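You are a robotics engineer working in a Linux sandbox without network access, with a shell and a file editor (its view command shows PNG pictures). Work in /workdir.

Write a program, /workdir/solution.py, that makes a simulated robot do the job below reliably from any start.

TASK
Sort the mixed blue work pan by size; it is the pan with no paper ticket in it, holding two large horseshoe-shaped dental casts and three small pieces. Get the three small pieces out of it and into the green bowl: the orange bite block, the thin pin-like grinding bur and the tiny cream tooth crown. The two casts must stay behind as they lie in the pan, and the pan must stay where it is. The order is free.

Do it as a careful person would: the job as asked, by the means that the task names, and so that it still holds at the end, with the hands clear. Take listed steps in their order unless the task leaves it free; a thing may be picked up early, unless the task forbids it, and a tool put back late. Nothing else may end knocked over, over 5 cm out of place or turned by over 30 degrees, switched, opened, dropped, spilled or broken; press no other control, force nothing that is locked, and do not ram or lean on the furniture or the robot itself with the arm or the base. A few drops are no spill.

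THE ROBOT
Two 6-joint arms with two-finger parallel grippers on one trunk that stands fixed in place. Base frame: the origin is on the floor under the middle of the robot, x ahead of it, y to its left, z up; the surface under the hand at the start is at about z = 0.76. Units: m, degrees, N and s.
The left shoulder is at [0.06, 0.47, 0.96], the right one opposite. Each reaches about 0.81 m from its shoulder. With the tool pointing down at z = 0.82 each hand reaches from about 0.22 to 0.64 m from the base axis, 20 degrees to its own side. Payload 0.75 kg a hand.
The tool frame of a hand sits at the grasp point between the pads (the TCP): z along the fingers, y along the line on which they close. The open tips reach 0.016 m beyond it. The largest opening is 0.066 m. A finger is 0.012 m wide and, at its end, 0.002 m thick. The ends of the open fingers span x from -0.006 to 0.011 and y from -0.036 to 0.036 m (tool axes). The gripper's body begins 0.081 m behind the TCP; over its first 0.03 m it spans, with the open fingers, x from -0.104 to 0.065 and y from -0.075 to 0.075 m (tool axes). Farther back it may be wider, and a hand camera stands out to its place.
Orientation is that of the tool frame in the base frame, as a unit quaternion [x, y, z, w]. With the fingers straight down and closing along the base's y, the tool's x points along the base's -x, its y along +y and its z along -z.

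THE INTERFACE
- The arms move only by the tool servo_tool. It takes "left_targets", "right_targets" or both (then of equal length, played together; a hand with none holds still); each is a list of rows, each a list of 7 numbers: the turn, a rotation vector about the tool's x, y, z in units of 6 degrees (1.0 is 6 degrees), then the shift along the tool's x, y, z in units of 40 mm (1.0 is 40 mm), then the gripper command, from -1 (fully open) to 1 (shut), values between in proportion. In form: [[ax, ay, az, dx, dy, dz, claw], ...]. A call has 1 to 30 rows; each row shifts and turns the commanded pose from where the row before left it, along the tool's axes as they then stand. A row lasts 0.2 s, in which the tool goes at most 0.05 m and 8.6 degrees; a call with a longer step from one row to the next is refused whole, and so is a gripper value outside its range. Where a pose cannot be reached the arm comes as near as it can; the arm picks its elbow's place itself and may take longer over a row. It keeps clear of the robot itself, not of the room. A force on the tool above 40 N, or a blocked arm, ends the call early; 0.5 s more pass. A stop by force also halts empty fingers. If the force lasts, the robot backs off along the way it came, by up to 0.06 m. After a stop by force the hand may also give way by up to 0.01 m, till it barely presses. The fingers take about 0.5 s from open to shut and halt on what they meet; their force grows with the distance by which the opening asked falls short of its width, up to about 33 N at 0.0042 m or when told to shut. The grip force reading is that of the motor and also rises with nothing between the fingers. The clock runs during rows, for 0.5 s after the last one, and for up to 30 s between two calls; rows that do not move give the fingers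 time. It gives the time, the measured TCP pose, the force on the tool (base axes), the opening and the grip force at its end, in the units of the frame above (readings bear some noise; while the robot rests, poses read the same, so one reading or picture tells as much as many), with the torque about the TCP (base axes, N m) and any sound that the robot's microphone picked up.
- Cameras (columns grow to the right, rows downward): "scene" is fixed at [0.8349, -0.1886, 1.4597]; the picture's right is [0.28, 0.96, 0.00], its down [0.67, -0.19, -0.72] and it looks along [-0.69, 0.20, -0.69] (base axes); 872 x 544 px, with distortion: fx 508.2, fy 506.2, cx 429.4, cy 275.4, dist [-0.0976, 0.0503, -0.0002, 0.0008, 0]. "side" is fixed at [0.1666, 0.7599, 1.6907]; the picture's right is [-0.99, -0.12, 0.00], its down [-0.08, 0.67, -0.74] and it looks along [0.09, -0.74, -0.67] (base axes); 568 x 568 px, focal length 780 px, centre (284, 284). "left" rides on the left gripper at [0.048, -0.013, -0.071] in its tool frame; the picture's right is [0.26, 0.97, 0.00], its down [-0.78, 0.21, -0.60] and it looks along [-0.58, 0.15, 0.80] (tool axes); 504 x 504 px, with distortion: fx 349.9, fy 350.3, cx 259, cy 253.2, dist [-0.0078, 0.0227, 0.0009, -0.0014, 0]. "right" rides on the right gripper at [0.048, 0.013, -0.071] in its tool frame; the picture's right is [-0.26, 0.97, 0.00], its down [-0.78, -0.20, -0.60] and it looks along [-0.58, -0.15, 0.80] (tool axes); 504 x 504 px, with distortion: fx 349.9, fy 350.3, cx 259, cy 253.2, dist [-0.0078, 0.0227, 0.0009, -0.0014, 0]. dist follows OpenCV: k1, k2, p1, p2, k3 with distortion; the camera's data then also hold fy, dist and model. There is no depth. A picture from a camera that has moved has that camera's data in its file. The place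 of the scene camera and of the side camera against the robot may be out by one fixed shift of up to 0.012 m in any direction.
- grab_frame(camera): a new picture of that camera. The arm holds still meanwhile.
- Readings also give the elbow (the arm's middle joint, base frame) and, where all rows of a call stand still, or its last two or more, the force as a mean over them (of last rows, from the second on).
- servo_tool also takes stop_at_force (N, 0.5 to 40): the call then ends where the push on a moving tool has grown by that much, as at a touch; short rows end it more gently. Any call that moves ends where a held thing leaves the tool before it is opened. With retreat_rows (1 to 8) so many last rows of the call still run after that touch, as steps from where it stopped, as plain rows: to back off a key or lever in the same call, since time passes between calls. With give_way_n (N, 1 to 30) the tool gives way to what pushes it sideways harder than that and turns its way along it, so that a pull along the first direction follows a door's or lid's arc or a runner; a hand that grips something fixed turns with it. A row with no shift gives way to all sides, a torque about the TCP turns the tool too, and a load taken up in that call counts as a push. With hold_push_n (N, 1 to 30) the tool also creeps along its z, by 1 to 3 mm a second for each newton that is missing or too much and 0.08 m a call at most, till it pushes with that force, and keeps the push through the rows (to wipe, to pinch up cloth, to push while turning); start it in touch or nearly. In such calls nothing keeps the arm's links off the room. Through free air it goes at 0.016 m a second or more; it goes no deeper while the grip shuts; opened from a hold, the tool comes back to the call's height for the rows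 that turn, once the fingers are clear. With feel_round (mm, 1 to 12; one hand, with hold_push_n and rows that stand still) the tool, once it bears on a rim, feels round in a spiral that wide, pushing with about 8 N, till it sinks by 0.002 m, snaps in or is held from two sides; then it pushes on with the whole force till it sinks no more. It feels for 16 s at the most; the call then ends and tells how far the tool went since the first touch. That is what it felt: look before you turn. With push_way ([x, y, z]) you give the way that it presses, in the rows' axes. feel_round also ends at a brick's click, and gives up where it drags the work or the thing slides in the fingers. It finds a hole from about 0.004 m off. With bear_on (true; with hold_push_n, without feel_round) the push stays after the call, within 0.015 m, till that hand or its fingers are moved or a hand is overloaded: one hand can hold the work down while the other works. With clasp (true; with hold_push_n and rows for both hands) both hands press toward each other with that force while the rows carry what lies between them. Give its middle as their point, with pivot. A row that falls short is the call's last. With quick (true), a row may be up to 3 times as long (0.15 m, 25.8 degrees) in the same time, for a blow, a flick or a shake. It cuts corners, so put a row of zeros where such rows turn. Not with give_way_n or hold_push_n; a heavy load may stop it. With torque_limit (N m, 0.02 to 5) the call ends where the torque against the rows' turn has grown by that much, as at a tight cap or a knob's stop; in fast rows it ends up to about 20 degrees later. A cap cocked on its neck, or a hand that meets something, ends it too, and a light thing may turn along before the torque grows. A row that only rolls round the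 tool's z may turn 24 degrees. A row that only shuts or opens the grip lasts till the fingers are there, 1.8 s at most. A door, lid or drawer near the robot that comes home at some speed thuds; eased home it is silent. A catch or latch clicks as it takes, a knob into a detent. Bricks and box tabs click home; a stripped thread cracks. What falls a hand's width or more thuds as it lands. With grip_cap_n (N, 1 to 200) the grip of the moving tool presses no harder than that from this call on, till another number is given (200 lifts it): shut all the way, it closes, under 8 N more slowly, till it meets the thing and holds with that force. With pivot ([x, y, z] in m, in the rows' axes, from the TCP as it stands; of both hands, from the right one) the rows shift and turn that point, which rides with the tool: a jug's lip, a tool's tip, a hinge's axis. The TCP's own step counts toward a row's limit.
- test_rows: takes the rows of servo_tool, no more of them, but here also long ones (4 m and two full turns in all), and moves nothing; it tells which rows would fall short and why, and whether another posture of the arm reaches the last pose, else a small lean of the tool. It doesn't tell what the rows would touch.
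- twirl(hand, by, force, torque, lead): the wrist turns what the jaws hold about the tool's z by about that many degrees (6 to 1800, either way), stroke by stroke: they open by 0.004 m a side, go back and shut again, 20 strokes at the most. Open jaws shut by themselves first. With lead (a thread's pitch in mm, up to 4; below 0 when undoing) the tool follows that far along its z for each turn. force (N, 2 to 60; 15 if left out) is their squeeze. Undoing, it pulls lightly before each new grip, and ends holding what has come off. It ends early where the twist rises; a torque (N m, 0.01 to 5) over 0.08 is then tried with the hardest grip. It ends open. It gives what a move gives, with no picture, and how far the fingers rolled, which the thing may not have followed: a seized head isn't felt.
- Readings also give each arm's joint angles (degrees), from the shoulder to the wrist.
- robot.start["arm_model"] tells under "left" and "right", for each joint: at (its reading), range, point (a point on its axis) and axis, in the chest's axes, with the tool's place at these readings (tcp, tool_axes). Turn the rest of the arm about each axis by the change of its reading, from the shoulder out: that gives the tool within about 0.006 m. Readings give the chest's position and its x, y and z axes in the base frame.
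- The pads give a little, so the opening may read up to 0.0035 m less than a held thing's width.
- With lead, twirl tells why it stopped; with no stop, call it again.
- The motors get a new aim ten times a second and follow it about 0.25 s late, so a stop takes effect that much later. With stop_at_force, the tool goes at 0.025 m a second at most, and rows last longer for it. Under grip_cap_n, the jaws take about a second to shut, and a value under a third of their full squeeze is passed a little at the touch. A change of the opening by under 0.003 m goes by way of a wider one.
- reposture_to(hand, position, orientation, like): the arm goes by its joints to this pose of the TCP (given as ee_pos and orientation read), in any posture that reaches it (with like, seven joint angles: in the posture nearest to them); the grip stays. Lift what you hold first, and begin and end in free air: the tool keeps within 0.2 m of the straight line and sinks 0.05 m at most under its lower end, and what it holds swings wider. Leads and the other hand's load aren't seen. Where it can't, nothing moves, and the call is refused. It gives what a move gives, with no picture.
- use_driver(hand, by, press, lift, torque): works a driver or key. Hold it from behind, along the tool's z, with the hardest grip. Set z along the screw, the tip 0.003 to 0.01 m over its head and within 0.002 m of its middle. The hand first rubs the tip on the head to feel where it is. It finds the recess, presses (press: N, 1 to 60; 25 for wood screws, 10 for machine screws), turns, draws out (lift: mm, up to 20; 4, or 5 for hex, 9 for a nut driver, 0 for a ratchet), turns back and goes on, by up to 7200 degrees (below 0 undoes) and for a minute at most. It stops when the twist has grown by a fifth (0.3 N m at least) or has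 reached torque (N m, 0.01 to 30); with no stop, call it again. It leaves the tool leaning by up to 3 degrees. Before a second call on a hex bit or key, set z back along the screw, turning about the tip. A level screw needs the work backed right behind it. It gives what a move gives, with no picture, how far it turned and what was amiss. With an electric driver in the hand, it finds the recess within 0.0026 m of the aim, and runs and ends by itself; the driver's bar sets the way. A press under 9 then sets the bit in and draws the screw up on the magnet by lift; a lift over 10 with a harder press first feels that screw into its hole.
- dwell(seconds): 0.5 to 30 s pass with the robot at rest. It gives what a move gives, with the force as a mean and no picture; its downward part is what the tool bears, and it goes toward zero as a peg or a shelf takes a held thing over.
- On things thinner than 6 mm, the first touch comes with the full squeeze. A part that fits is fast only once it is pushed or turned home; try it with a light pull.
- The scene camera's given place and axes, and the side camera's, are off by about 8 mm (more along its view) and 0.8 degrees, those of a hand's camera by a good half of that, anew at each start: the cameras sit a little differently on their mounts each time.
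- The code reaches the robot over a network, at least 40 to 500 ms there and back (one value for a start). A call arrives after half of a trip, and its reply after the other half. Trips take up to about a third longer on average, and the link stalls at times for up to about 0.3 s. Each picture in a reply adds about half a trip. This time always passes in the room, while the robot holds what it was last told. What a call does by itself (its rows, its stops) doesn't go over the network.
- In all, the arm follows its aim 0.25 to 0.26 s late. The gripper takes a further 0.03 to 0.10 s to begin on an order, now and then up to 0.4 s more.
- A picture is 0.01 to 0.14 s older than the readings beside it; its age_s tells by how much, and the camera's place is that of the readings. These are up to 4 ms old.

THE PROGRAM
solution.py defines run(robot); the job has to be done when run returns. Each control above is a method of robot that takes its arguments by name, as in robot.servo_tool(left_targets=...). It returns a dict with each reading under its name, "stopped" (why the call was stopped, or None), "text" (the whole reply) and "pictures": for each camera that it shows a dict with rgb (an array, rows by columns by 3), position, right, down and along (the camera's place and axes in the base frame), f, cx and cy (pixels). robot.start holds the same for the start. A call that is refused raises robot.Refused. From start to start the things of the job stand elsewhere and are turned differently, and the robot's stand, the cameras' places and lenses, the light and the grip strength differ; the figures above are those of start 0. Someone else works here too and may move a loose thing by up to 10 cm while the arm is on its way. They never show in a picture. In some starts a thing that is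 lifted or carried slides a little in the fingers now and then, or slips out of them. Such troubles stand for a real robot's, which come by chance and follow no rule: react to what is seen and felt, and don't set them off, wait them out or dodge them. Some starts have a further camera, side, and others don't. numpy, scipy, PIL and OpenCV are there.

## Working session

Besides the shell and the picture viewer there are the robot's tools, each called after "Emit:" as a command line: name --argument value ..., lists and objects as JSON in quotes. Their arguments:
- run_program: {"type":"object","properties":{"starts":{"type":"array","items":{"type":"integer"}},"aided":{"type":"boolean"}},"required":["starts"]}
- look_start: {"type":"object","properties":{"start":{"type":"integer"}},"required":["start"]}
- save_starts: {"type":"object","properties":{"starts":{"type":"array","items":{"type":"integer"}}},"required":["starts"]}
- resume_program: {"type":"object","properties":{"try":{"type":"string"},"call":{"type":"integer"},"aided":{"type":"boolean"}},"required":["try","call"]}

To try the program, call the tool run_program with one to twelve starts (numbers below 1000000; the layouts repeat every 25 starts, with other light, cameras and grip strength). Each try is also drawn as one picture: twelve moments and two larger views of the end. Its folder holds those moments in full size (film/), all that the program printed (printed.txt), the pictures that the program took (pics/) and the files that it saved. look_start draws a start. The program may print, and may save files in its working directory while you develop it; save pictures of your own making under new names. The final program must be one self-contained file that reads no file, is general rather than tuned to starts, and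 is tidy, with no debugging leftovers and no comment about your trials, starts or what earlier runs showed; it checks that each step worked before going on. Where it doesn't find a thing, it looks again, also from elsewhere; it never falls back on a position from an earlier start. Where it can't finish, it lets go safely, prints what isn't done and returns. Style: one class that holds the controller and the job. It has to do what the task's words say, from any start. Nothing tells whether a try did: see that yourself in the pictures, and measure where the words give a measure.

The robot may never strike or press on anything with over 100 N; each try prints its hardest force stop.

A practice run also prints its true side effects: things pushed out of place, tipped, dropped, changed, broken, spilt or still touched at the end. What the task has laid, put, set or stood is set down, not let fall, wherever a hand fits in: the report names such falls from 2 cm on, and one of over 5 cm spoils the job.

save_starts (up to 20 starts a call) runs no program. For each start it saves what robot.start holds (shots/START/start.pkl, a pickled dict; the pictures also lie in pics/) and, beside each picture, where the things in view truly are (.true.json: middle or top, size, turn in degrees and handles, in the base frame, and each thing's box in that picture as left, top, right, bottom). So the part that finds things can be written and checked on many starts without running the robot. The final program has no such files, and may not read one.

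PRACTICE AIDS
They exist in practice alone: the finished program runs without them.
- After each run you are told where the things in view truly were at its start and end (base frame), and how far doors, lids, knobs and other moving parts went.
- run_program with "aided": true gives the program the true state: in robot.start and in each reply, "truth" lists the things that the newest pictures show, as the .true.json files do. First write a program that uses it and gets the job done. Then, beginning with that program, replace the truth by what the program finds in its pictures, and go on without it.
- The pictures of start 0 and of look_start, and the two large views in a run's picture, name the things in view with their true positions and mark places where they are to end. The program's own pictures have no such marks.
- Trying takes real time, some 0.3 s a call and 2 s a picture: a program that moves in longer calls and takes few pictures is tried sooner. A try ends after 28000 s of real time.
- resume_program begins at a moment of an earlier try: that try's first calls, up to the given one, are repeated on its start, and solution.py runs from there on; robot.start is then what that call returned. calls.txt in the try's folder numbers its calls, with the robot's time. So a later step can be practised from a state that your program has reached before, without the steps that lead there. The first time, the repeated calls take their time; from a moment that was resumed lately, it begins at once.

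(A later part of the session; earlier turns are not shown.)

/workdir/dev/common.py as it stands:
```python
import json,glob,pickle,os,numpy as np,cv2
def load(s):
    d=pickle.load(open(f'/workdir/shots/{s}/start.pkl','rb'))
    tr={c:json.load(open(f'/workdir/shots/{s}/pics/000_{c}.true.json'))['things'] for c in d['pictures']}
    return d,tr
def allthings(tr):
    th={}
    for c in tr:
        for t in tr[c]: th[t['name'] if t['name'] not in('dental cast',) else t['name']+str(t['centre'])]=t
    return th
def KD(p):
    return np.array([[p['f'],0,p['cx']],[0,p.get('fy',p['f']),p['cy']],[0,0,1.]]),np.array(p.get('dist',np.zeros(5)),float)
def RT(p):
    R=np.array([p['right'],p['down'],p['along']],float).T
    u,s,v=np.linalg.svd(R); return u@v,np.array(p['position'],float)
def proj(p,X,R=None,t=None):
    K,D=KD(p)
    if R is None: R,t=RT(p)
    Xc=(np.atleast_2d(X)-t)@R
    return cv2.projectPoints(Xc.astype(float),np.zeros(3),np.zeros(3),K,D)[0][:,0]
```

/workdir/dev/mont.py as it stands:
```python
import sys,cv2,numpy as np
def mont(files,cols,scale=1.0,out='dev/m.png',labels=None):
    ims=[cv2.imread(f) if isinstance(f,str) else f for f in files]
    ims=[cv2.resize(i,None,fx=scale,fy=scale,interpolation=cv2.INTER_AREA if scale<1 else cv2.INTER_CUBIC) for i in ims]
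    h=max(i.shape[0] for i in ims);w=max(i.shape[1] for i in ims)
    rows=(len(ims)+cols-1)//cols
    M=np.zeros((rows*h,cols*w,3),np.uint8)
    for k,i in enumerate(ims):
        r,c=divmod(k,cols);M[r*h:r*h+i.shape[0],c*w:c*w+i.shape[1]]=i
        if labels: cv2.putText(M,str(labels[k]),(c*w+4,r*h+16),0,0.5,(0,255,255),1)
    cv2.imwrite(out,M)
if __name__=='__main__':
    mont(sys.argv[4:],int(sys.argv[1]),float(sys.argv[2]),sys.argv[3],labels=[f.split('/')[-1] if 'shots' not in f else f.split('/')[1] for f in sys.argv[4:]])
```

Emit:
run_program --starts '[26,2,5]' --aided true

```text
start 26: the program ran to its end; ended at 47 s after 49 calls; force stops 0; side effects: none; picture: runs/004_start26/film.png
truly, at the start (base frame, m): bite block middle [0.406, 0.04, 0.769], turned -90.0 degrees; green mixing bowl middle [0.262, 0.08, 0.803], turned -90.0 degrees; grinding bur middle [0.392, 0.095, 0.764], turned -90.0 degrees; porcelain crown middle [0.405, 0.14, 0.768], turned -90.0 degrees; dental cast middle [0.375, -0.079, 0.777], turned 61.0 degrees; dental cast middle [0.439, -0.025, 0.777], turned -79.0 degrees; lamp head middle [0.423, 0.24, 1.257], turned to -0.0 degrees (shut 0.0, open 35.0); lamp button middle [0.407, 0.2, 1.302], slid to -0.0 (shut 0.0, open 0.003); blue work pan middle [0.405, 0.04, 0.797], turned 0.0 degrees; blue spatula middle [0.558, -0.055, 0.771], turned 26.0 degrees; paper tissue middle [0.545, -0.042, 0.768]; locking tweezers leaf middle [0.468, -0.255, 0.768], turned to 4.5 degrees (shut 0.0, open 4.0); lid middle [0.509, 0.272, 0.82], turned -115.0 degrees; locking tweezers middle [0.464, -0.252, 0.761], turned 89.0 degrees; syringe plunger middle [0.468, 0.235, 0.767], slid to -0.0 (shut 0.0, open 0.045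); stirring stick middle [0.59, -0.187, 0.82], turned -1.0 degrees
truly, at the end (base frame, m): bite block middle [0.406, 0.04, 0.769], turned -90.0 degrees; green mixing bowl middle [0.262, 0.08, 0.803], turned -90.0 degrees; grinding bur middle [0.392, 0.095, 0.764], turned -90.0 degrees; porcelain crown middle [0.405, 0.14, 0.768], turned -90.0 degrees; dental cast middle [0.375, -0.079, 0.777], turned 61.0 degrees; dental cast middle [0.439, -0.025, 0.777], turned -79.0 degrees; blue work pan middle [0.405, 0.04, 0.797], turned 0.0 degrees; pink flask lid middle [0.388, -0.543, 0.975], turned -90.0 degrees; syringe plunger middle [0.468, 0.235, 0.767], slid to -0.0 (shut 0.0, open 0.045); powder jar lid middle [0.488, -0.344, 0.84], turned to 128.0 degrees (shut 0.0, open 170.0); orange lid middle [0.497, -0.463, 0.889], turned -90.0 degrees; lid middle [0.509, 0.272, 0.82], turned -115.0 degrees; powder spoon middle [0.508, -0.324, 0.819], turned -81.0 degrees; pink flask middle [0.388, -0.543, 0.866], turned -90.0 degrees; glaze syringe middle [0.466, 0.313, 0.767], turned 92.0 degrees; thinner bottle middle [0.509, 0.272, 0.792], turned -115.0 degrees
truly, parts that move: lamp head turns from 0 (shut) to 35 (open) degrees: -0 at the start, -0 to -0 on the way, -0 at the end; lamp button slides from 0 (shut) to 3 (open) mm: -0 at the start, -0 to -0 on the way, -0 at the end; locking tweezers leaf turns from 0 (shut) to 4 (open) degrees: 4.5 at the start, 4.5 to 4.5 on the way, 4.5 at the end; syringe plunger slides from 0 (shut) to 45 (open) mm: -0 at the start, -0 to -0 on the way, -0 at the end; powder jar lid turns from 0 (shut) to 170 (open) degrees: 128 at the start, 128 to 128 on the way, 128 at the end; ceramic-tipped tweezers leaf turns from 0 (shut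) to 4 (open) degrees: 4.5 at the start, 4.5 to 4.5 on the way, 4.5 at the end
w 0.0661 0.1  []
 14 shut       t=14.5 pos [0.3936 0.0926 0.8338] err mm [ 1.6 -2.4  3.8] rot [-0.6 -0.2 -0.2] F [1.7, -2.6, 4.6] w 0.0001 25.7  []
 16 g.5        t=16.6 pos [0.3947 0.0936 0.8338] err mm [ 2.7 -1.4  3.8] rot [-0.3 -0.5 -0.3] F [-1.7, 3.0, 0.0] w 0.0161 0.1  []
 18 bur805     t=18.0 pos [0.3937 0.0924 0.8106] err mm [ 1.7 -2.6  5.6] rot [-0.6 -0.3 -0.1] F [0.5, -0.8, 5.0] w 0.0332 0.0  []
 20 bur785     t=19.3 pos [0.3934 0.0928 0.7914] err mm [ 1.4 -2.2  6.4] rot [-0.6 -0.3 -0.2] F [1.2, -2.3, 4.8] w 0.0332 0.1  []
 22 bur776     t=20.4 pos [0.3933 0.0929 0.7822] err mm [ 1.3 -2.1  6.2] rot [-0.6 -0.3 -0.2] F [1.6, -1.4, 5.0] w 0.0332 0.0  []
 24 up85       t=22.2 pos [0.3895 0.0975 0.8316] err mm [ -2.5   2.5 -18.4] rot [ 1.4  1.5 -0.1] F [0.9, -0.3, -8.9] w 0.0332 0.1  []
 26 cr84       t=23.7 pos [0.4011 0.1403 0.8252] err mm [ -3.9   0.3 -14.8] rot [1.1 1.4 0.1] F [13.4, -13.3, -5.1] w 0.0332 0.1  []
 28 cr80       t=25.0 pos [0.4046 0.1375 0.8045] err mm [-0.4 -2.5  4.5] rot [-0.5 -0.3  0.1] F [1.1, -2.1, 5.6] w 0.0332 0.0  []
 30 cr785      t=26.1 pos [0.4047 0.1374 0.79  ] err mm [-0.3 -2.6  5. ] rot [-0.5 -0.2  0.1] F [-1.7, -0.3, 4.7] w 0.0332 0.1  []
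 32 up86       t=27.9 pos [0.3992 0.1431 0.8423] err mm [ -5.8   3.1 -17.7] rot [1.3 1.6 0.1] F [-0.3, -0.8, -8.3] w 0.0332 0.2  []
 33 b86        t=29.2 pos [0.3925 0.0964 0.8622] err mm [0.5 1.4 2.2] rot [-0.3  0.1  0.1] F [-11.1, 14.3, 0.3] w 0.0658 0.1  []
 34 bb85       t=30.6 pos [0.4068 0.0413 0.8514] err mm [0.8 1.3 1.4] rot [-0.2  0.3  0.1] F [-14.0, 17.5, 0.6] w 0.0658 0.1  []
 36 bb85r      t=34.7 pos [0.4076 0.0399 0.8527] err mm [ 1.6 -0.1  2.7] rot [-0.2  0.2  0.3] F [2.5, -1.6, 3.1] w 0.0463 0.1  []
 38 bb81r      t=36.0 pos [0.409  0.0376 0.8157] err mm [ 3.  -2.4  5.7] rot [-0.6 -0.1  0.3] F [1.0, -1.2, 5.3] w 0.0463 0.1  []
 40 bb91       t=38.0 pos [0.4052 0.0427 0.8876] err mm [ -0.8   2.7 -22.4] rot [1.7 1.7 0.2] F [0.1, -1.2, -8.8] w 0.0463 0.0  []
 41 bowl       t=41.7 pos [0.2636 0.0813 0.8945] err mm [  1.6   1.3 -10.5] rot [1.1 0.6 0. ] F [8.9, -15.1, -2.5] w 0.0169 0.0  []
 43 bowl85     t=43.3 pos [0.2637 0.0774 0.8578] err mm [ 1.7 -2.6  7.8] rot [-0.8 -0.3  0. ] F [2.0, -1.8, 6.2] w 0.0169 0.0  []
 45 bowl805    t=44.8 pos [0.2633 0.0781 0.8126] err mm [ 1.3 -1.9  7.6] rot [-0.8 -0.3 -0.1] F [0.8, -1.1, 5.9] w 0.0169 0.1  []
 49 out        t=47.2 pos [0.2612 0.0833 0.8955] err mm [ -0.8   3.3 -14.5] rot [1.5 0.7 0. ] F [0.0, -1.4, -8.5] w 0.0169 0.0  []

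start 2: the program ran to its end; ended at 57 s after 48 calls; force stops 0; side effects: none; picture: runs/004_start2/film.png
truly, at the start (base frame, m): bite block middle [0.386, -0.33, 0.769], turned -135.0 degrees; green mixing bowl middle [0.313, -0.199, 0.803], turned -135.0 degrees; grinding bur middle [0.415, -0.281, 0.764], turned -135.0 degrees; porcelain crown middle [0.456, -0.258, 0.768], turned -135.0 degrees; dental cast middle [0.28, -0.391, 0.777], turned 16.0 degrees; dental cast middle [0.363, -0.399, 0.777], turned -124.0 degrees; lamp head middle [0.539, -0.2, 1.257], turned to -0.0 degrees (shut 0.0, open 35.0); blue work pan middle [0.385, -0.329, 0.797], turned -45.0 degrees; blue spatula middle [0.426, -0.504, 0.771], turned -19.0 degrees; paper tissue middle [0.427, -0.486, 0.768]; stirring stick middle [0.356, -0.62, 0.82], turned -46.0 degrees; paper tissue middle [0.433, -0.514, 0.769]; stirring stick middle [0.347, -0.629, 0.819], turned -43.0 degrees; glass slab middle [0.441, -0.509, 0.763], turned -142.0 degrees; stain brush middle [0.573, -0.392, 0.783], turned -59.0 degrees; locking tweezers leaf middle [0.222, -0.581, 0.768], turned to 4.5 degrees (shut 0.0, open 4.0)
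truly, at the end (base frame, m): bite block middle [0.386, -0.33, 0.769], turned -135.0 degrees; green mixing bowl middle [0.313, -0.199, 0.803], turned -135.0 degrees; porcelain crown middle [0.456, -0.258, 0.768], turned -135.0 degrees; dental cast middle [0.28, -0.392, 0.777], turned 16.0 degrees; dental cast middle [0.363, -0.399, 0.777], turned -124.0 degrees; blue work pan middle [0.385, -0.329, 0.797], turned -45.0 degrees; syringe plunger middle [0.567, -0.235, 0.767], slid to -0.0 (shut 0.0, open 0.045); lid middle [0.623, -0.238, 0.82], turned -160.0 degrees; thinner bottle middle [0.623, -0.238, 0.792], turned -160.0 degrees; glaze syringe middle [0.622, -0.178, 0.767], turned 47.0 degrees; thin glaze brush middle [0.601, -0.297, 0.762], turned -137.0 degrees; stain brush middle [0.573, -0.392, 0.783], turned -59.0 degrees; paper tissue middle [0.427, -0.486, 0.768]; blue spatula middle [0.426, -0.504, 0.771], turned -19.0 degrees; ceramic-tipped tweezers leaf middle [0.635, -0.193, 0.767], turned to 4.5 degrees (shut 0.0, open 4.0); ceramic-tipped tweezers middle [0.634, -0.199, 0.761], turned -135.0 degrees
truly, parts that move: lamp head turns from 0 (shut) to 35 (open) degrees: -0 at the start, -0 to -0 on the way, -0 at the end; locking tweezers leaf turns from 0 (shut) to 4 (open) degrees: 4.5 at the start, 4.5 to 4.5 on the way, 4.5 at the end; syringe plunger slides from 0 (shut) to 45 (open) mm: -0 at the start, -0 to -0 on the way, -0 at the end; ceramic-tipped tweezers leaf turns from 0 (shut) to 4 (open) degrees: 4.5 at the start, 4.5 to 4.5 on the way, 4.5 at the end
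 pos [ 0.4168 -0.2813  0.8331] err mm [ 1.8 -0.3  3.1] rot [ 0.1 -0.4  0.1] F [-8.8, -2.8, 2.2] w 0.0 25.8  []
 15 g.5        t=17.9 pos [ 0.4171 -0.2818  0.833 ] err mm [ 2.1 -0.8  3. ] rot [-0.2 -0.4  0.1] F [0.3, -0.9, 3.5] w 0.0161 0.0  []
 17 bur805     t=19.7 pos [ 0.4182 -0.2805  0.8098] err mm [3.2 0.5 4.8] rot [ 0.  -0.5  0.1] F [1.9, 1.7, 7.3] w 0.0332 0.2  []
 19 bur785     t=21.6 pos [ 0.4183 -0.2802  0.7903] err mm [3.3 0.8 5.3] rot [ 0.  -0.5  0.1] F [2.5, 1.4, 5.7] w 0.0332 0.1  []
 21 bur776     t=23.2 pos [ 0.418  -0.2806  0.7804] err mm [3.  0.4 4.4] rot [-0.1 -0.5  0.1] F [0.9, 1.2, 5.6] w 0.0332 0.0  []
 23 up85       t=25.4 pos [ 0.412  -0.2844  0.8369] err mm [ -3.   -3.4 -13.1] rot [-1.   1.7 -0. ] F [-0.2, -0.1, -9.9] w 0.0332 0.1  []
 25 cr84       t=27.5 pos [ 0.4563 -0.2606  0.842 ] err mm [ 0.3 -2.6  2. ] rot [-0.2 -0.2 -0. ] F [-13.2, -7.0, 0.3] w 0.0332 0.0  []
 27 cr80       t=29.3 pos [ 0.4595 -0.2583  0.8053] err mm [ 3.5 -0.3  5.3] rot [ 0.  -0.5 -0. ] F [3.1, 1.2, 6.3] w 0.0332 0.0  []
 29 cr785      t=30.9 pos [ 0.4598 -0.2579  0.7901] err mm [3.8 0.1 5.1] rot [ 0.  -0.3 -0. ] F [1.3, 0.4, 5.7] w 0.0332 0.0  []
 31 up86       t=33.1 pos [ 0.4521 -0.2623  0.8431] err mm [ -3.9  -4.3 -16.9] rot [-1.1  1.8  0.1] F [0.3, -1.8, -10.4] w 0.0332 0.1  []
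 32 b86        t=34.7 pos [ 0.4139 -0.2827  0.8493] err mm [ -1.1  -1.7 -10.7] rot [-0.9  1.2 -0. ] F [14.5, 7.4, -4.4] w 0.0665 0.0  []
 33 bb85       t=36.3 pos [ 0.3846 -0.3302  0.8426] err mm [-1.4 -0.2 -7.4] rot [-0.5  1.1 -0. ] F [14.1, 6.9, -5.0] w 0.0665 0.1  []
 35 bb85r      t=40.7 pos [ 0.3851 -0.3308  0.8425] err mm [-0.9 -0.8 -7.5] rot [-0.6  0.9  0.3] F [4.4, 1.5, -7.8] w 0.046 0.1  []
 37 bb81r      t=42.5 pos [ 0.3891 -0.329   0.8157] err mm [3.1 1.  5.7] rot [ 0.  -0.6  0.3] F [2.3, 1.0, 6.1] w 0.046 0.0  []
 39 bb91       t=45.0 pos [ 0.3844 -0.3319  0.8999] err mm [ -1.6  -1.9 -10.1] rot [-0.8  1.4  0.1] F [1.4, -0.2, -10.3] w 0.046 0.1  []
 40 bowl       t=49.0 pos [ 0.315  -0.2025  0.9058] err mm [ 2.  -3.5  0.8] rot [-0.1 -0.5 -0.5] F [-8.7, -10.3, -1.7] w 0.017 0.1  []
 42 bowl85     t=51.0 pos [ 0.3167 -0.1994  0.855 ] err mm [ 3.7 -0.4  5. ] rot [ 0.1 -0.6 -0.4] F [1.4, 0.8, 6.8] w 0.017 0.0  []
 44 bowl805    t=53.1 pos [ 0.3168 -0.1988  0.8098] err mm [3.8 0.2 4.8] rot [ 0.1 -0.6 -0.3] F [1.4, 0.6, 7.0] w 0.017 0.1  []
 48 out        t=56.6 pos [ 0.3126 -0.2034  0.8981] err mm [ -0.4  -4.4 -11.9] rot [-1.6  1.  -0.4] F [0.9, 0.4, -9.5] w 0.017 0.1  []

start 5: the program ran to its end; ended at 36 s after 43 calls; force stops 0; side effects: none; picture: runs/004_start5/film.png
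truly, at the start (base frame, m): bite block middle [0.456, -0.01, 0.769], turned -90.0 degrees; green mixing bowl middle [0.312, 0.03, 0.803], turned -90.0 degrees; grinding bur middle [0.442, 0.045, 0.764], turned -90.0 degrees; porcelain crown middle [0.455, 0.09, 0.768], turned -90.0 degrees; dental cast middle [0.425, -0.129, 0.777], turned 61.0 degrees; dental cast middle [0.489, -0.075, 0.777], turned -79.0 degrees; blue work pan middle [0.455, -0.01, 0.797], turned 0.0 degrees; lamp head middle [0.473, 0.19, 1.257], turned to -0.0 degrees (shut 0.0, open 35.0); lamp button middle [0.457, 0.15, 1.302], slid to -0.0 (shut 0.0, open 0.003); paper tissue middle [0.595, -0.092, 0.768]; blue spatula middle [0.608, -0.105, 0.771], turned 26.0 degrees; paper tissue middle [0.62, -0.107, 0.769]; glass slab middle [0.622, -0.098, 0.763], turned -97.0 degrees; locking tweezers leaf middle [0.518, -0.305, 0.768], turned to 4.5 degrees (shut 0.0, open 4.0); stirring stick middle [0.64, -0.237, 0.82], turned -1.0 degrees; syringe plunger middle [0.518, 0.185, 0.767], slid to -0.0 (shut 0.0, open 0.045)
truly, at the end (base frame, m): bite block middle [0.456, -0.011, 0.769], turned -90.0 degrees; green mixing bowl middle [0.312, 0.03, 0.803], turned -90.0 degrees; grinding bur middle [0.442, 0.045, 0.764], turned -90.0 degrees; porcelain crown middle [0.455, 0.09, 0.768], turned -90.0 degrees; dental cast middle [0.425, -0.129, 0.777], turned 61.0 degrees; dental cast middle [0.489, -0.075, 0.777], turned -79.0 degrees; blue work pan middle [0.455, -0.01, 0.797], turned 0.0 degrees; syringe plunger middle [0.518, 0.185, 0.767], slid to -0.0 (shut 0.0, open 0.045); lid middle [0.559, 0.222, 0.82], turned -115.0 degrees; glaze syringe middle [0.516, 0.263, 0.767], turned 92.0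 degrees; thinner bottle middle [0.559, 0.222, 0.792], turned -115.0 degrees; paper tissue middle [0.595, -0.092, 0.768]; thin glaze brush middle [0.585, 0.165, 0.762], turned -92.0 degrees; stain brush middle [0.633, 0.078, 0.783], turned -14.0 degrees; powder jar lid middle [0.538, -0.394, 0.84], turned to 128.0 degrees (shut 0.0, open 170.0); pink flask lid middle [0.438, -0.593, 0.975], turned -90.0 degrees
truly, parts that move: lamp head turns from 0 (shut) to 35 (open) degrees: -0 at the start, -0 to -0 on the way, -0 at the end; lamp button slides from 0 (shut) to 3 (open) mm: -0 at the start, -0 to -0 on the way, -0 at the end; locking tweezers leaf turns from 0 (shut) to 4 (open) degrees: 4.5 at the start, 4.5 to 4.5 on the way, 4.5 at the end; syringe plunger slides from 0 (shut) to 45 (open) mm: -0 at the start, -0 to -0 on the way, -0 at the end; powder jar lid turns from 0 (shut) to 170 (open) degrees: 128 at the start, 128 to 128 on the way, 128 at the end; ceramic-tipped tweezers leaf turns from 0 (shut) to 4 (open) degrees: 4.5 at the start, 4.5 to 4.5 on the way, 4.5 at the end
662 0.2  []
  8 pan        t=9.7 pos [0.4344 0.0186 0.893 ] err mm [-0.6 -1.4  3. ] rot [-0.2  0.   0. ] F [-22.8, 26.9, -4.1] w 0.0662 0.1  []
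 10 bur86      t=11.0 pos [0.4395 0.0464 0.8403] err mm [ -2.5   1.4 -19.7] rot [ 1.4  1.5 -0.1] F [26.3, -29.3, -1.8] w 0.0662 0.0  []
 12 bur83      t=12.3 pos [0.442  0.0438 0.8275] err mm [ 0.  -1.2 -2.5] rot [ 0.1  0.3 -0.1] F [12.6, -14.2, 2.0] w 0.0662 0.1  []
 14 shut       t=13.8 pos [0.4419 0.0439 0.8272] err mm [-0.1 -1.1 -2.8] rot [ 0.2  0.3 -0.1] F [6.8, -8.0, 1.4] w 0.0 25.9  []
 16 g.5        t=15.1 pos [0.4419 0.044  0.827 ] err mm [-0.1 -1.  -3. ] rot [ 0.2  0.3 -0.1] F [6.9, -7.6, 2.5] w 0.0158 0.0  []
 18 bur805     t=16.4 pos [0.4436 0.0421 0.8127] err mm [ 1.6 -2.9  7.7] rot [-0.5 -0.2 -0.1] F [5.4, -4.5, 5.4] w 0.033 0.0  []
 20 bur785     t=17.7 pos [0.4436 0.0421 0.7913] err mm [ 1.6 -2.9  6.3] rot [-0.3 -0.2 -0.1] F [-2.3, 2.0, 4.6] w 0.033 0.0  []
 22 bur776     t=18.8 pos [0.4438 0.0417 0.7842] err mm [ 1.8 -3.3  8.2] rot [-0.6 -0.3 -0.1] F [5.0, -5.3, 4.8] w 0.033 0.0  []
 24 up85       t=20.4 pos [0.4386 0.0481 0.8268] err mm [ -3.4   3.1 -23.2] rot [ 1.8  1.8 -0.1] F [-3.5, 3.4, -8.9] w 0.033 0.0  []
 26 cr84       t=21.9 pos [0.4523 0.0896 0.8208] err mm [ -2.7  -0.4 -19.2] rot [ 1.3  1.5 -0.1] F [23.2, -22.6, -4.2] w 0.033 0.1  []
 28 cr80       t=23.2 pos [0.4562 0.0859 0.8074] err mm [ 1.2 -4.1  7.4] rot [-0.6 -0.5 -0.1] F [5.1, -5.6, 5.6] w 0.033 0.1  []
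 30 cr785      t=24.3 pos [0.4569 0.0857 0.7919] err mm [ 1.9 -4.3  6.9] rot [-0.5 -0.5 -0.1] F [4.7, -4.4, 5.2] w 0.033 0.0  []
 32 up86       t=26.0 pos [0.4498 0.0924 0.8352] err mm [ -5.2   2.4 -24.8] rot [1.6 1.8 0. ] F [-1.5, 0.7, -9.5] w 0.033 0.0  []
 33 b86        t=27.4 pos [0.4414 0.0471 0.8614] err mm [-0.6  2.1  1.4] rot [-0.3  0.2  0. ] F [-21.7, 26.0, -2.4] w 0.0661 0.1  []
 34 up         t=28.7 pos [0.445  0.0227 0.9126] err mm [ 3.  -2.3  7.6] rot [-1.1 -0.5  0. ] F [-0.9, 1.5, 3.6] w 0.0661 0.0  []
 35 bowl       t=31.0 pos [0.3143 0.0305 0.8904] err mm [  2.3   0.5 -14.6] rot [1.3 1.  0.1] F [14.0, -22.8, -1.4] w 0.0162 0.0  []
 37 bowl85     t=32.5 pos [0.315  0.0281 0.859 ] err mm [ 3.  -1.9  9. ] rot [-0.8 -0.3  0.1] F [3.3, -3.6, 6.5] w 0.0162 0.0  []
 39 bowl805    t=34.0 pos [0.3152 0.0273 0.8132] err mm [ 3.2 -2.7  8.2] rot [-0.8 -0.3  0.1] F [2.4, -2.9, 5.6] w 0.0162 0.0  []
 43 out        t=36.3 pos [0.311  0.0334 0.892 ] err mm [ -1.    3.4 -18. ] rot [1.8 1.3 0.1] F [-1.0, 1.8, -9.9] w 0.0162 0.0  []
```

```bash
cd /workdir; cat > dev/vl.py <<'E'
import sys,pickle; sys.path.insert(0,'dev')
from mont import mont
L=pickle.load(open(sys.argv[1]+'/log.pkl','rb'))
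ims=[];lab=[]
for i,e in enumerate(L[1:],1):
    for c,p in e['o'].get('pictures',{}).items():
        if c in('left','right'): ims.append(p['rgb'][:,:,::-1].copy());lab.append(f"{i} {e['tag']}")
mont(ims,int(sys.argv[2]),float(sys.argv[3]),'dev/m1.png',lab)
E
python3 dev/vl.py runs/004_start26 5 0.7
```

```text
(no output)
```

View /workdir/dev/m1.png

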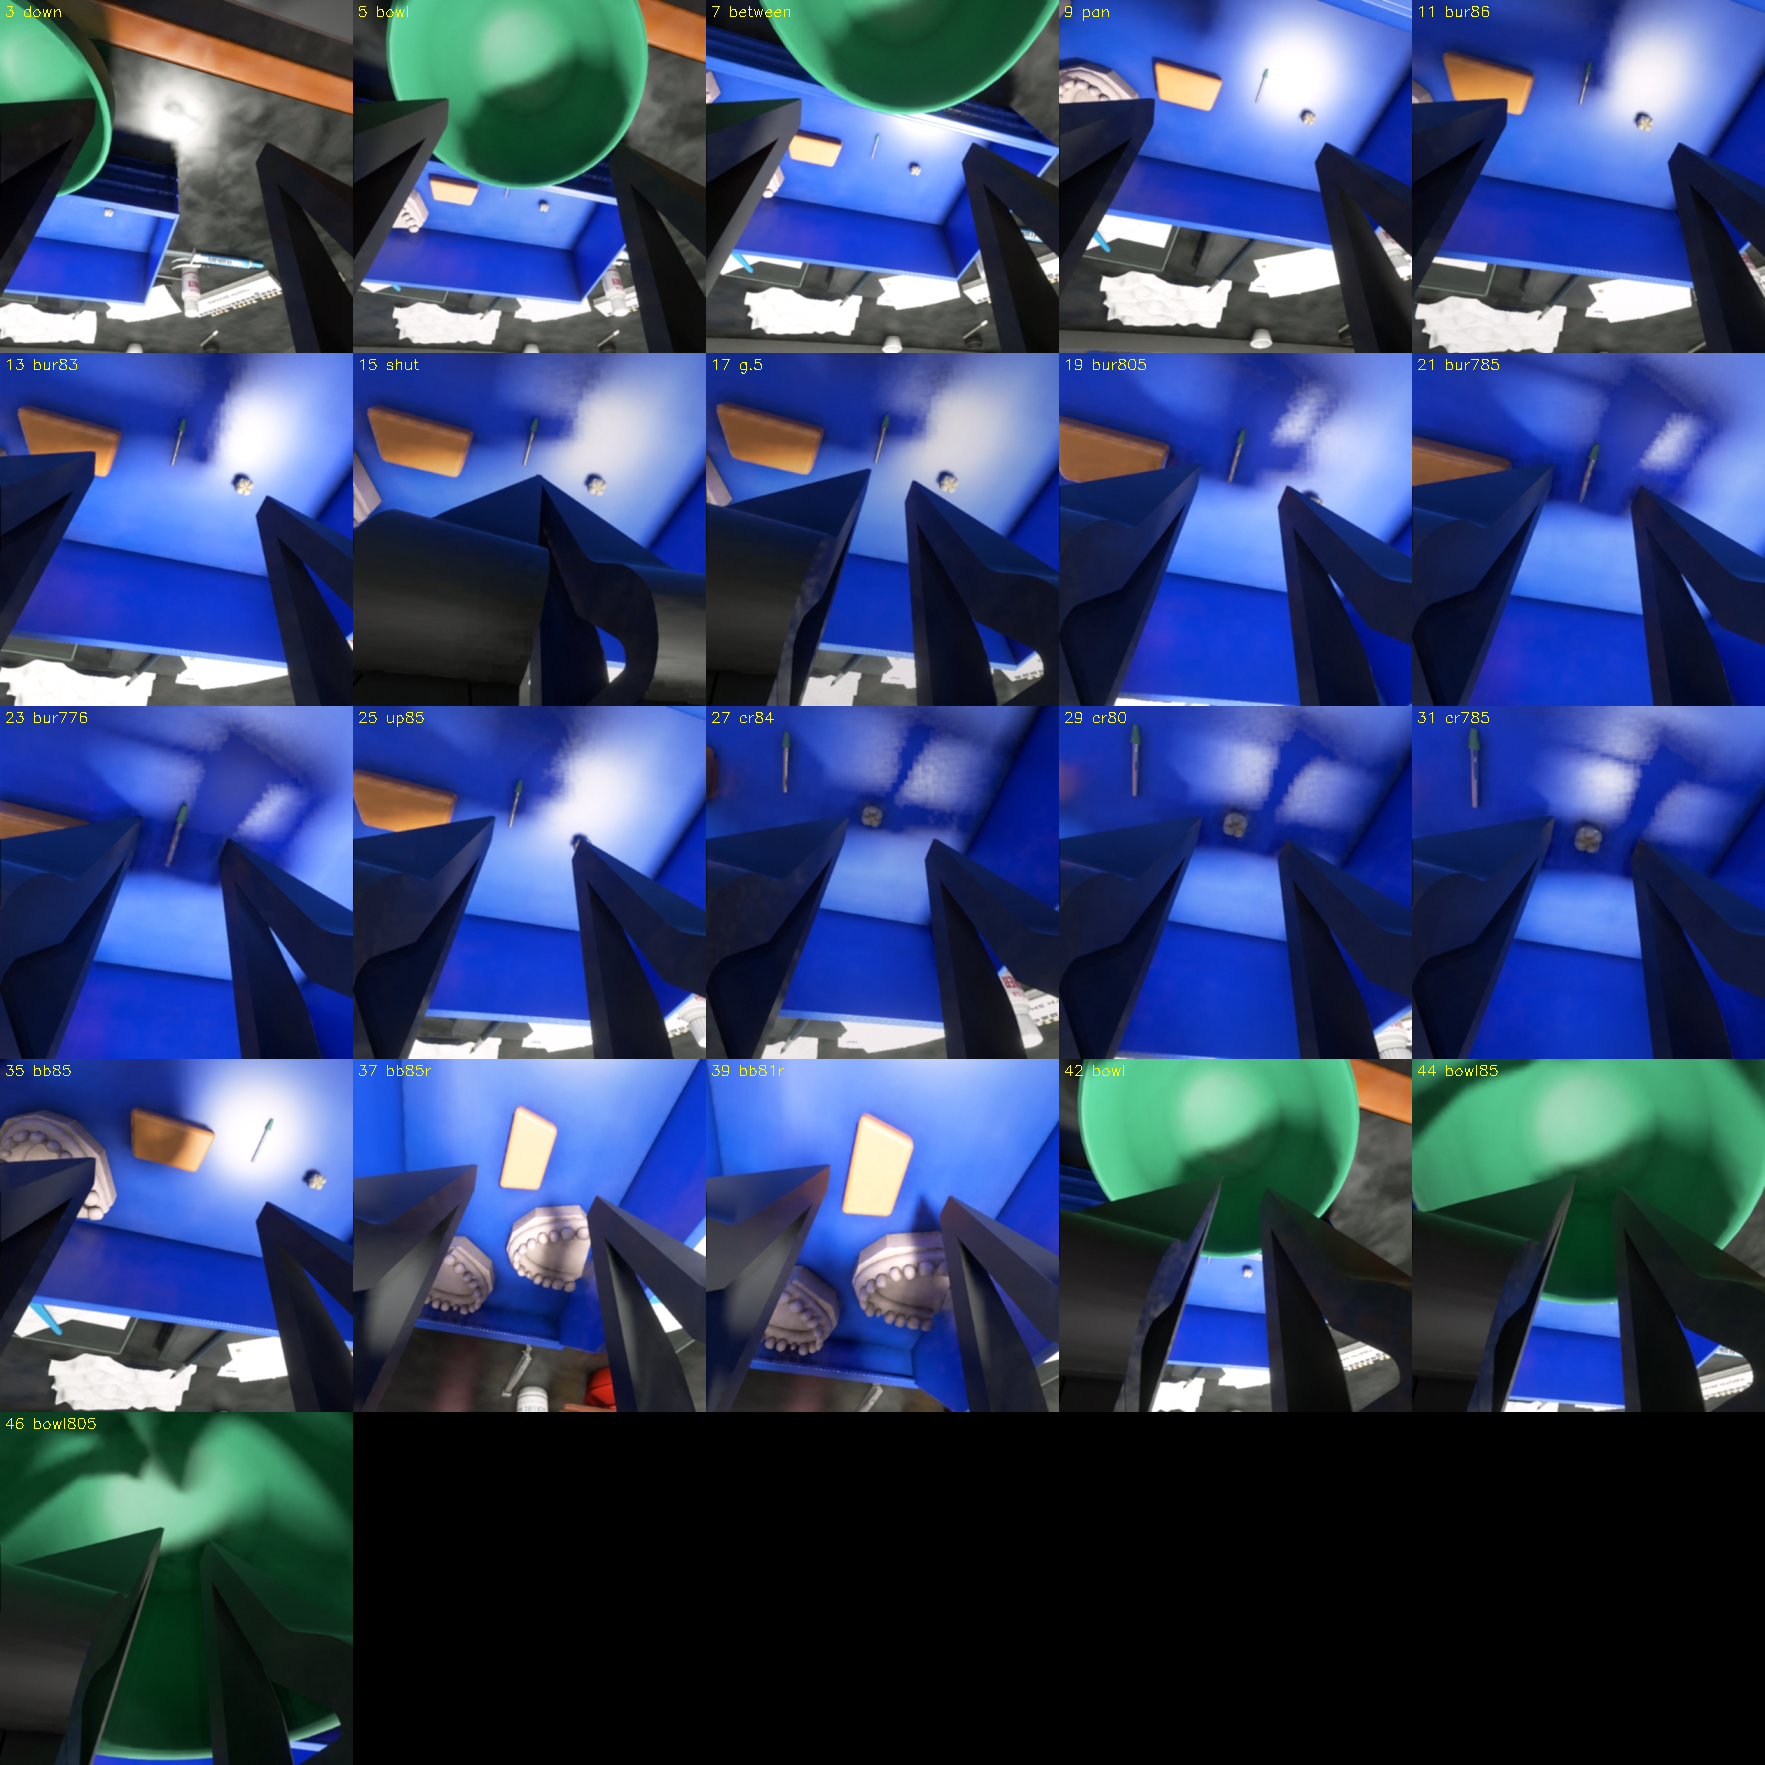

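```bash
cd /workdir; python3 - <<'E'
import sys,pickle; sys.path.insert(0,'dev')
from common import *
from mont import mont
g=lambda x:(255*(x/255.)**0.7).astype(np.uint8)
def crop(s,c,name,sc,m=12):
    d,tr=load(s); b=[t for t in tr[c] if t['name']==name][0]['box']; im=d['pictures'][c]['rgb'][:,:,::-1]
    im=im[max(0,b[1]-m):b[3]+m,max(0,b[0]-m):b[2]+m]; k=sc/max(im.shape[:2]); return cv2.resize(g(im),None,fx=k,fy=k,interpolation=cv2.INTER_CUBIC)
L=pickle.load(open('runs/004_start26/log.pkl','rb'))
P=lambda i:L[i]['o']['pictures']['left']['rgb'][:,:,::-1]
z=lambda im,k:cv2.resize(g(im),None,fx=k,fy=k,interpolation=cv2.INTER_CUBIC)
mont([crop(7,'scene','blue work pan',700),crop(8,'scene','blue work pan',560),crop(16,'scene','blue work pan',560),z(P(23)[100:290,130:380],2.8)],2,1,'dev/m1.png')
E
```

```text
(no output)
```

View /workdir/dev/m1.png

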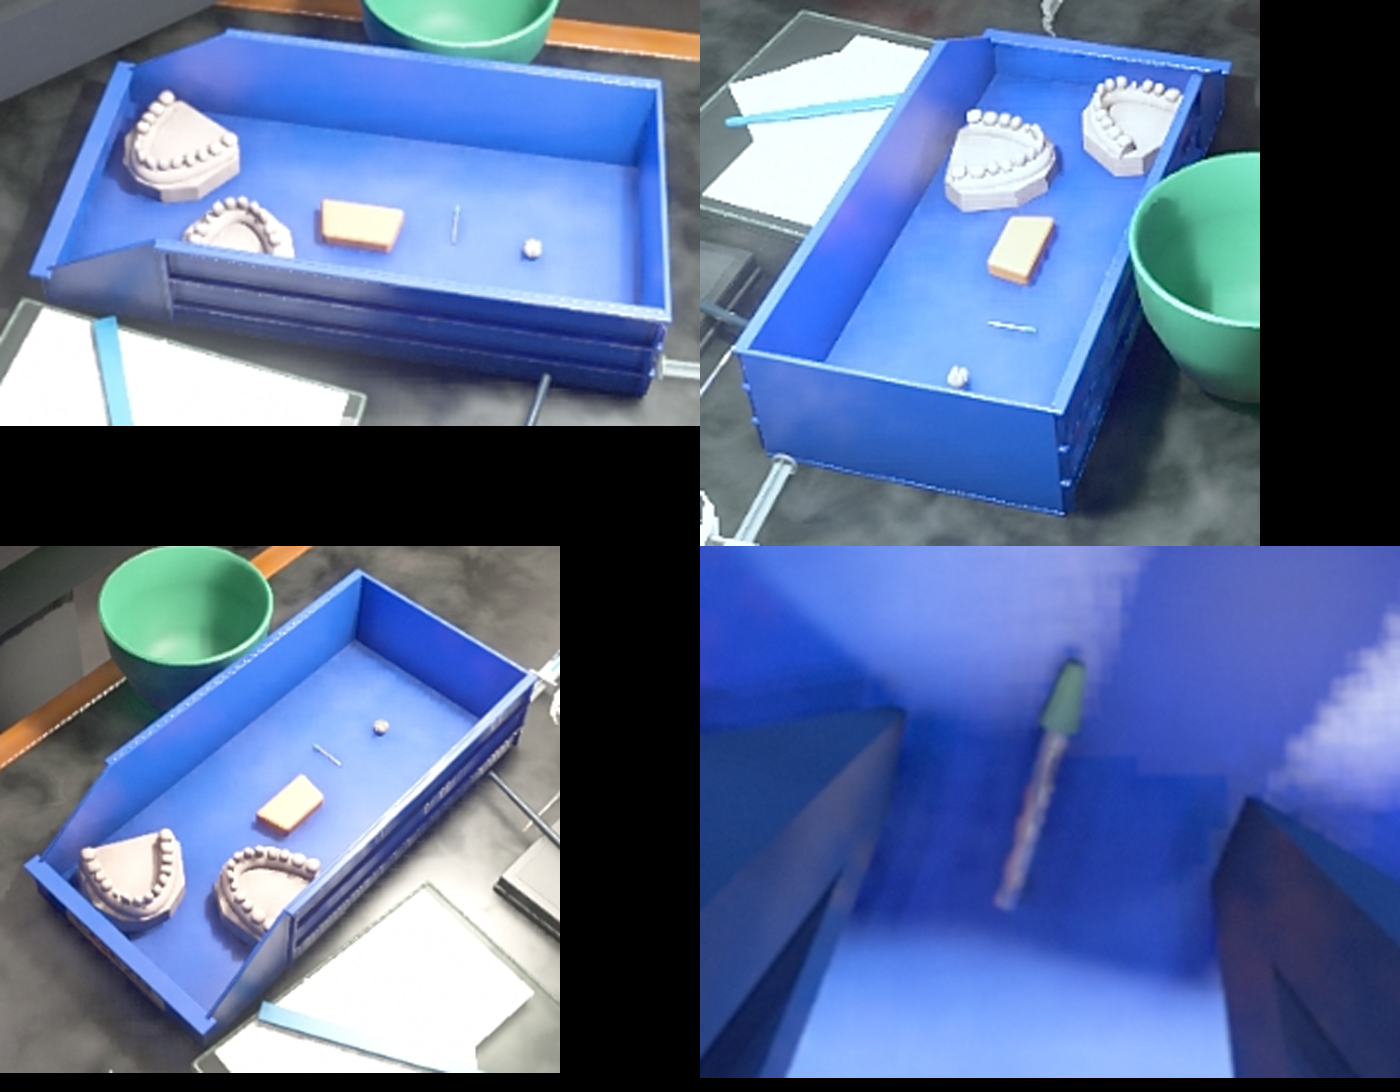

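```bash
cd /workdir; cat > dev/a5.py <<'E'
import sys,pickle; sys.path.insert(0,'dev')
from common import *
from mont import mont
from scipy.spatial.transform import Rotation as Ro
from scipy.optimize import least_squares
np.set_printoptions(precision=1,suppress=True,linewidth=200)
def blobs(rgb):
    f=cv2.GaussianBlur(rgb.astype(np.float32),(0,0),0.8);R,G,B=f[...,0],f[...,1],f[...,2]
    r=(R+G+6)/2/(B+3)
    bg=cv2.morphologyEx(r,cv2.MORPH_OPEN,cv2.getStructuringElement(cv2.MORPH_ELLIPSE,(51,51)))
    m=((r>0.62)&(B<215)&(R+G>70)&(R>0.3*B)|(R>B+25)).astype(np.uint8)
    m=((r>0.72)&(B<170)&(R+G>70)|(R>B+15)|(G>B)).astype(np.uint8)
    m=cv2.morphologyEx(m,cv2.MORPH_CLOSE,np.ones((3,3),np.uint8))
    n,lab,st,c=cv2.connectedComponentsWithStats(m)
    return m,lab,st,c
for run in sys.argv[1:]:
    L=pickle.load(open(run+'/log.pkl','rb')); T={t['name']:t for t in L[0]['o']['truth']}
    obs=[];ims=[]
    for i,e in enumerate(L[1:],1):
        for c,p in e['o'].get('pictures',{}).items():
            if c not in('left','right') or 'bowl' in e['tag'] or e['tag']=='down':continue
            m,lab,st,cen=blobs(p['rgb']); im=p['rgb'][:,:,::-1].copy(); R,t=RT(p)
            for n,area in(('porcelain crown',95e-6),('bite block',1300e-6),('grinding bur',14e-6)):
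                X=np.array(T[n]['centre'],float)
                if n=='grinding bur':
                    a=np.radians(T[n]['yaw']+90);X=X-0.0100*np.array([np.cos(a),np.sin(a),0])+[0,0,0.0007]
                    f=cv2.GaussianBlur(p['rgb'].astype(np.float32),(0,0),0.8); mm=((f[...,1]>f[...,0]+15)&(f[...,1]>f[...,2]-12)).astype(np.uint8)
                    _,lab2,st2,cen2=cv2.connectedComponentsWithStats(mm)
                else: st2,cen2=st,cen
                u=proj(p,X)[0];A=area*(350/np.linalg.norm(X-t))**2
                ok=[k for k in range(1,len(st2)) if 0.55*A<st2[k,4]<2.2*A and np.linalg.norm(cen2[k]-u)<45 and st2[k,0]>1 and st2[k,1]>1]
                cv2.circle(im,tuple(int(v) for v in u),3,(0,0,255),1)
                if ok:
                    k=min(ok,key=lambda k:np.linalg.norm(cen2[k]-u));obs.append((i,e['tag'],n,p,X,cen2[k]));cv2.circle(im,tuple(int(v) for v in cen2[k]),3,(0,255,0),1)
            ims.append(im)
    def pose(p,x):
        R,t=RT(p);return R@Ro.from_rotvec(x[:3]).as_matrix(),t+R@x[3:]
    sel=[o for o in obs if not o[1].endswith('r')]
    res=lambda x,O:np.array([proj(p,X,*pose(p,x))[0]-u for _,_,_,p,X,u in O])
    x=least_squares(lambda x:res(x,sel).ravel(),np.zeros(6),loss='cauchy',f_scale=1.5,x_scale=0.01).x
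    R,t=RT(sel[3][3]); print(run,'rot (base)',np.degrees(R@x[:3]),'cam shift mm',R@x[3:]*1e3)
    r=res(x,obs)
    for i in sorted(set(o[0] for o in obs)):
        print('  ',L[i]['tag'].ljust(8),*[f"{o[2][:3]} {r[k]}" for k,o in enumerate(obs) if o[0]==i])
    mont(ims,5,0.6,'dev/m1.png')
E
python3 dev/a5.py runs/004_start26 runs/004_start5 runs/004_start2
```

```text
runs/004_start26 rot (base) [ 1.5 -0.6  1. ] cam shift mm [ 2.6  3.1 -4.9]
   pan      por [ 0.1 -0. ] bit [1.6 0.1] gri [-0.1 -1.1]
   bur86    por [-0.4  0.7] bit [3.5 4.4]
   bur83    por [-0.3 -0.2] bit [ 5.2 10. ]
   shut     por [-0.4 -0.2] bit [5.4 3.5]
   g.5      por [-0.5 -0.1] bit [5.6 3.4] gri [ 1.  -1.4]
   bur785   gri [0.7 3. ]
   bur776   gri [1.  4.6]
   cr84     por [-0.4 -1.9] gri [-1.9 -2.7]
   cr80     por [ 0.2 -1.6] gri [-3.4 -1. ]
   cr785    por [-0.5 -0.5] gri [-0.9  0.4]
   bb85     por [-2.2  0.3] bit [1.1 2.2] gri [0.1 0.9]
   bb85r    bit [-10.2 -10.6]
   bb81r    bit [-9.5 -9.1]
runs/004_start5 rot (base) [-1.2 -3.  -0. ] cam shift mm [-10.3  -4.4  -9.4]
   between  bit [-2.5 -1.9]
   pan      por [0.1 1.4] bit [ 1.1 -0.7] gri [ 0.3 -0.2]
   bur86    por [-1.3  1.2] bit [-0.5  2.8]
   bur83    bit [-2.1  4.3]
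   shut     bit [0.8 0. ] gri [ 0.  -0.3]
   g.5      bit [0.7 0.1] gri [-0.  -0.7]
   bur805   bit [7.2 5.9]
   bur785   bit [28.6 19.6]
   up85     bit [6.1 2.4] gri [-0.8 -0.3]
   cr84     por [-0.4  0.6] gri [ 0.8 -4.4]
   cr80     por [ 0.5 -1.3] gri [-0.8 -6.1]
runs/004_start2 rot (base) [-7.  -3.6  5.7] cam shift mm [ -3.    2.3 -12.8]
   between  por [0.1 0.8] bit [ 2.5 -1. ] gri [ 2.2 -0. ]
   pan      por [-0.   2.1] bit [-0.8  0.5] gri [-0.3 -0.2]
   bur86    por [0.6 1.7] gri [-0.4 -0.2]
   bur83    por [ 0.3 -2.3] gri [-0.5 -1.3]
   shut     por [-0.1 -2. ] gri [-0.8 -1.1]
   g.5      por [-0.1 -0.9] gri [-0.4  0.4]
   bur805   por [-1.   0.2] gri [-0.8 -0. ]
   bur785   gri [-0.1  3.5]
   bur776   gri [0.8 5.1]
   up85     por [0.2 1.5] gri [1.4 2.1]
   cr84     por [ 2.9 -1.8]
   cr80     por [ 5.9 -0.2]
   cr785    por [ 6.1 -0.5]
   bb85     bit [-2.5  3. ]
   bb85r    bit [ 30.1 -12.7]
   bb81r    bit [22.3 -4.6]
```

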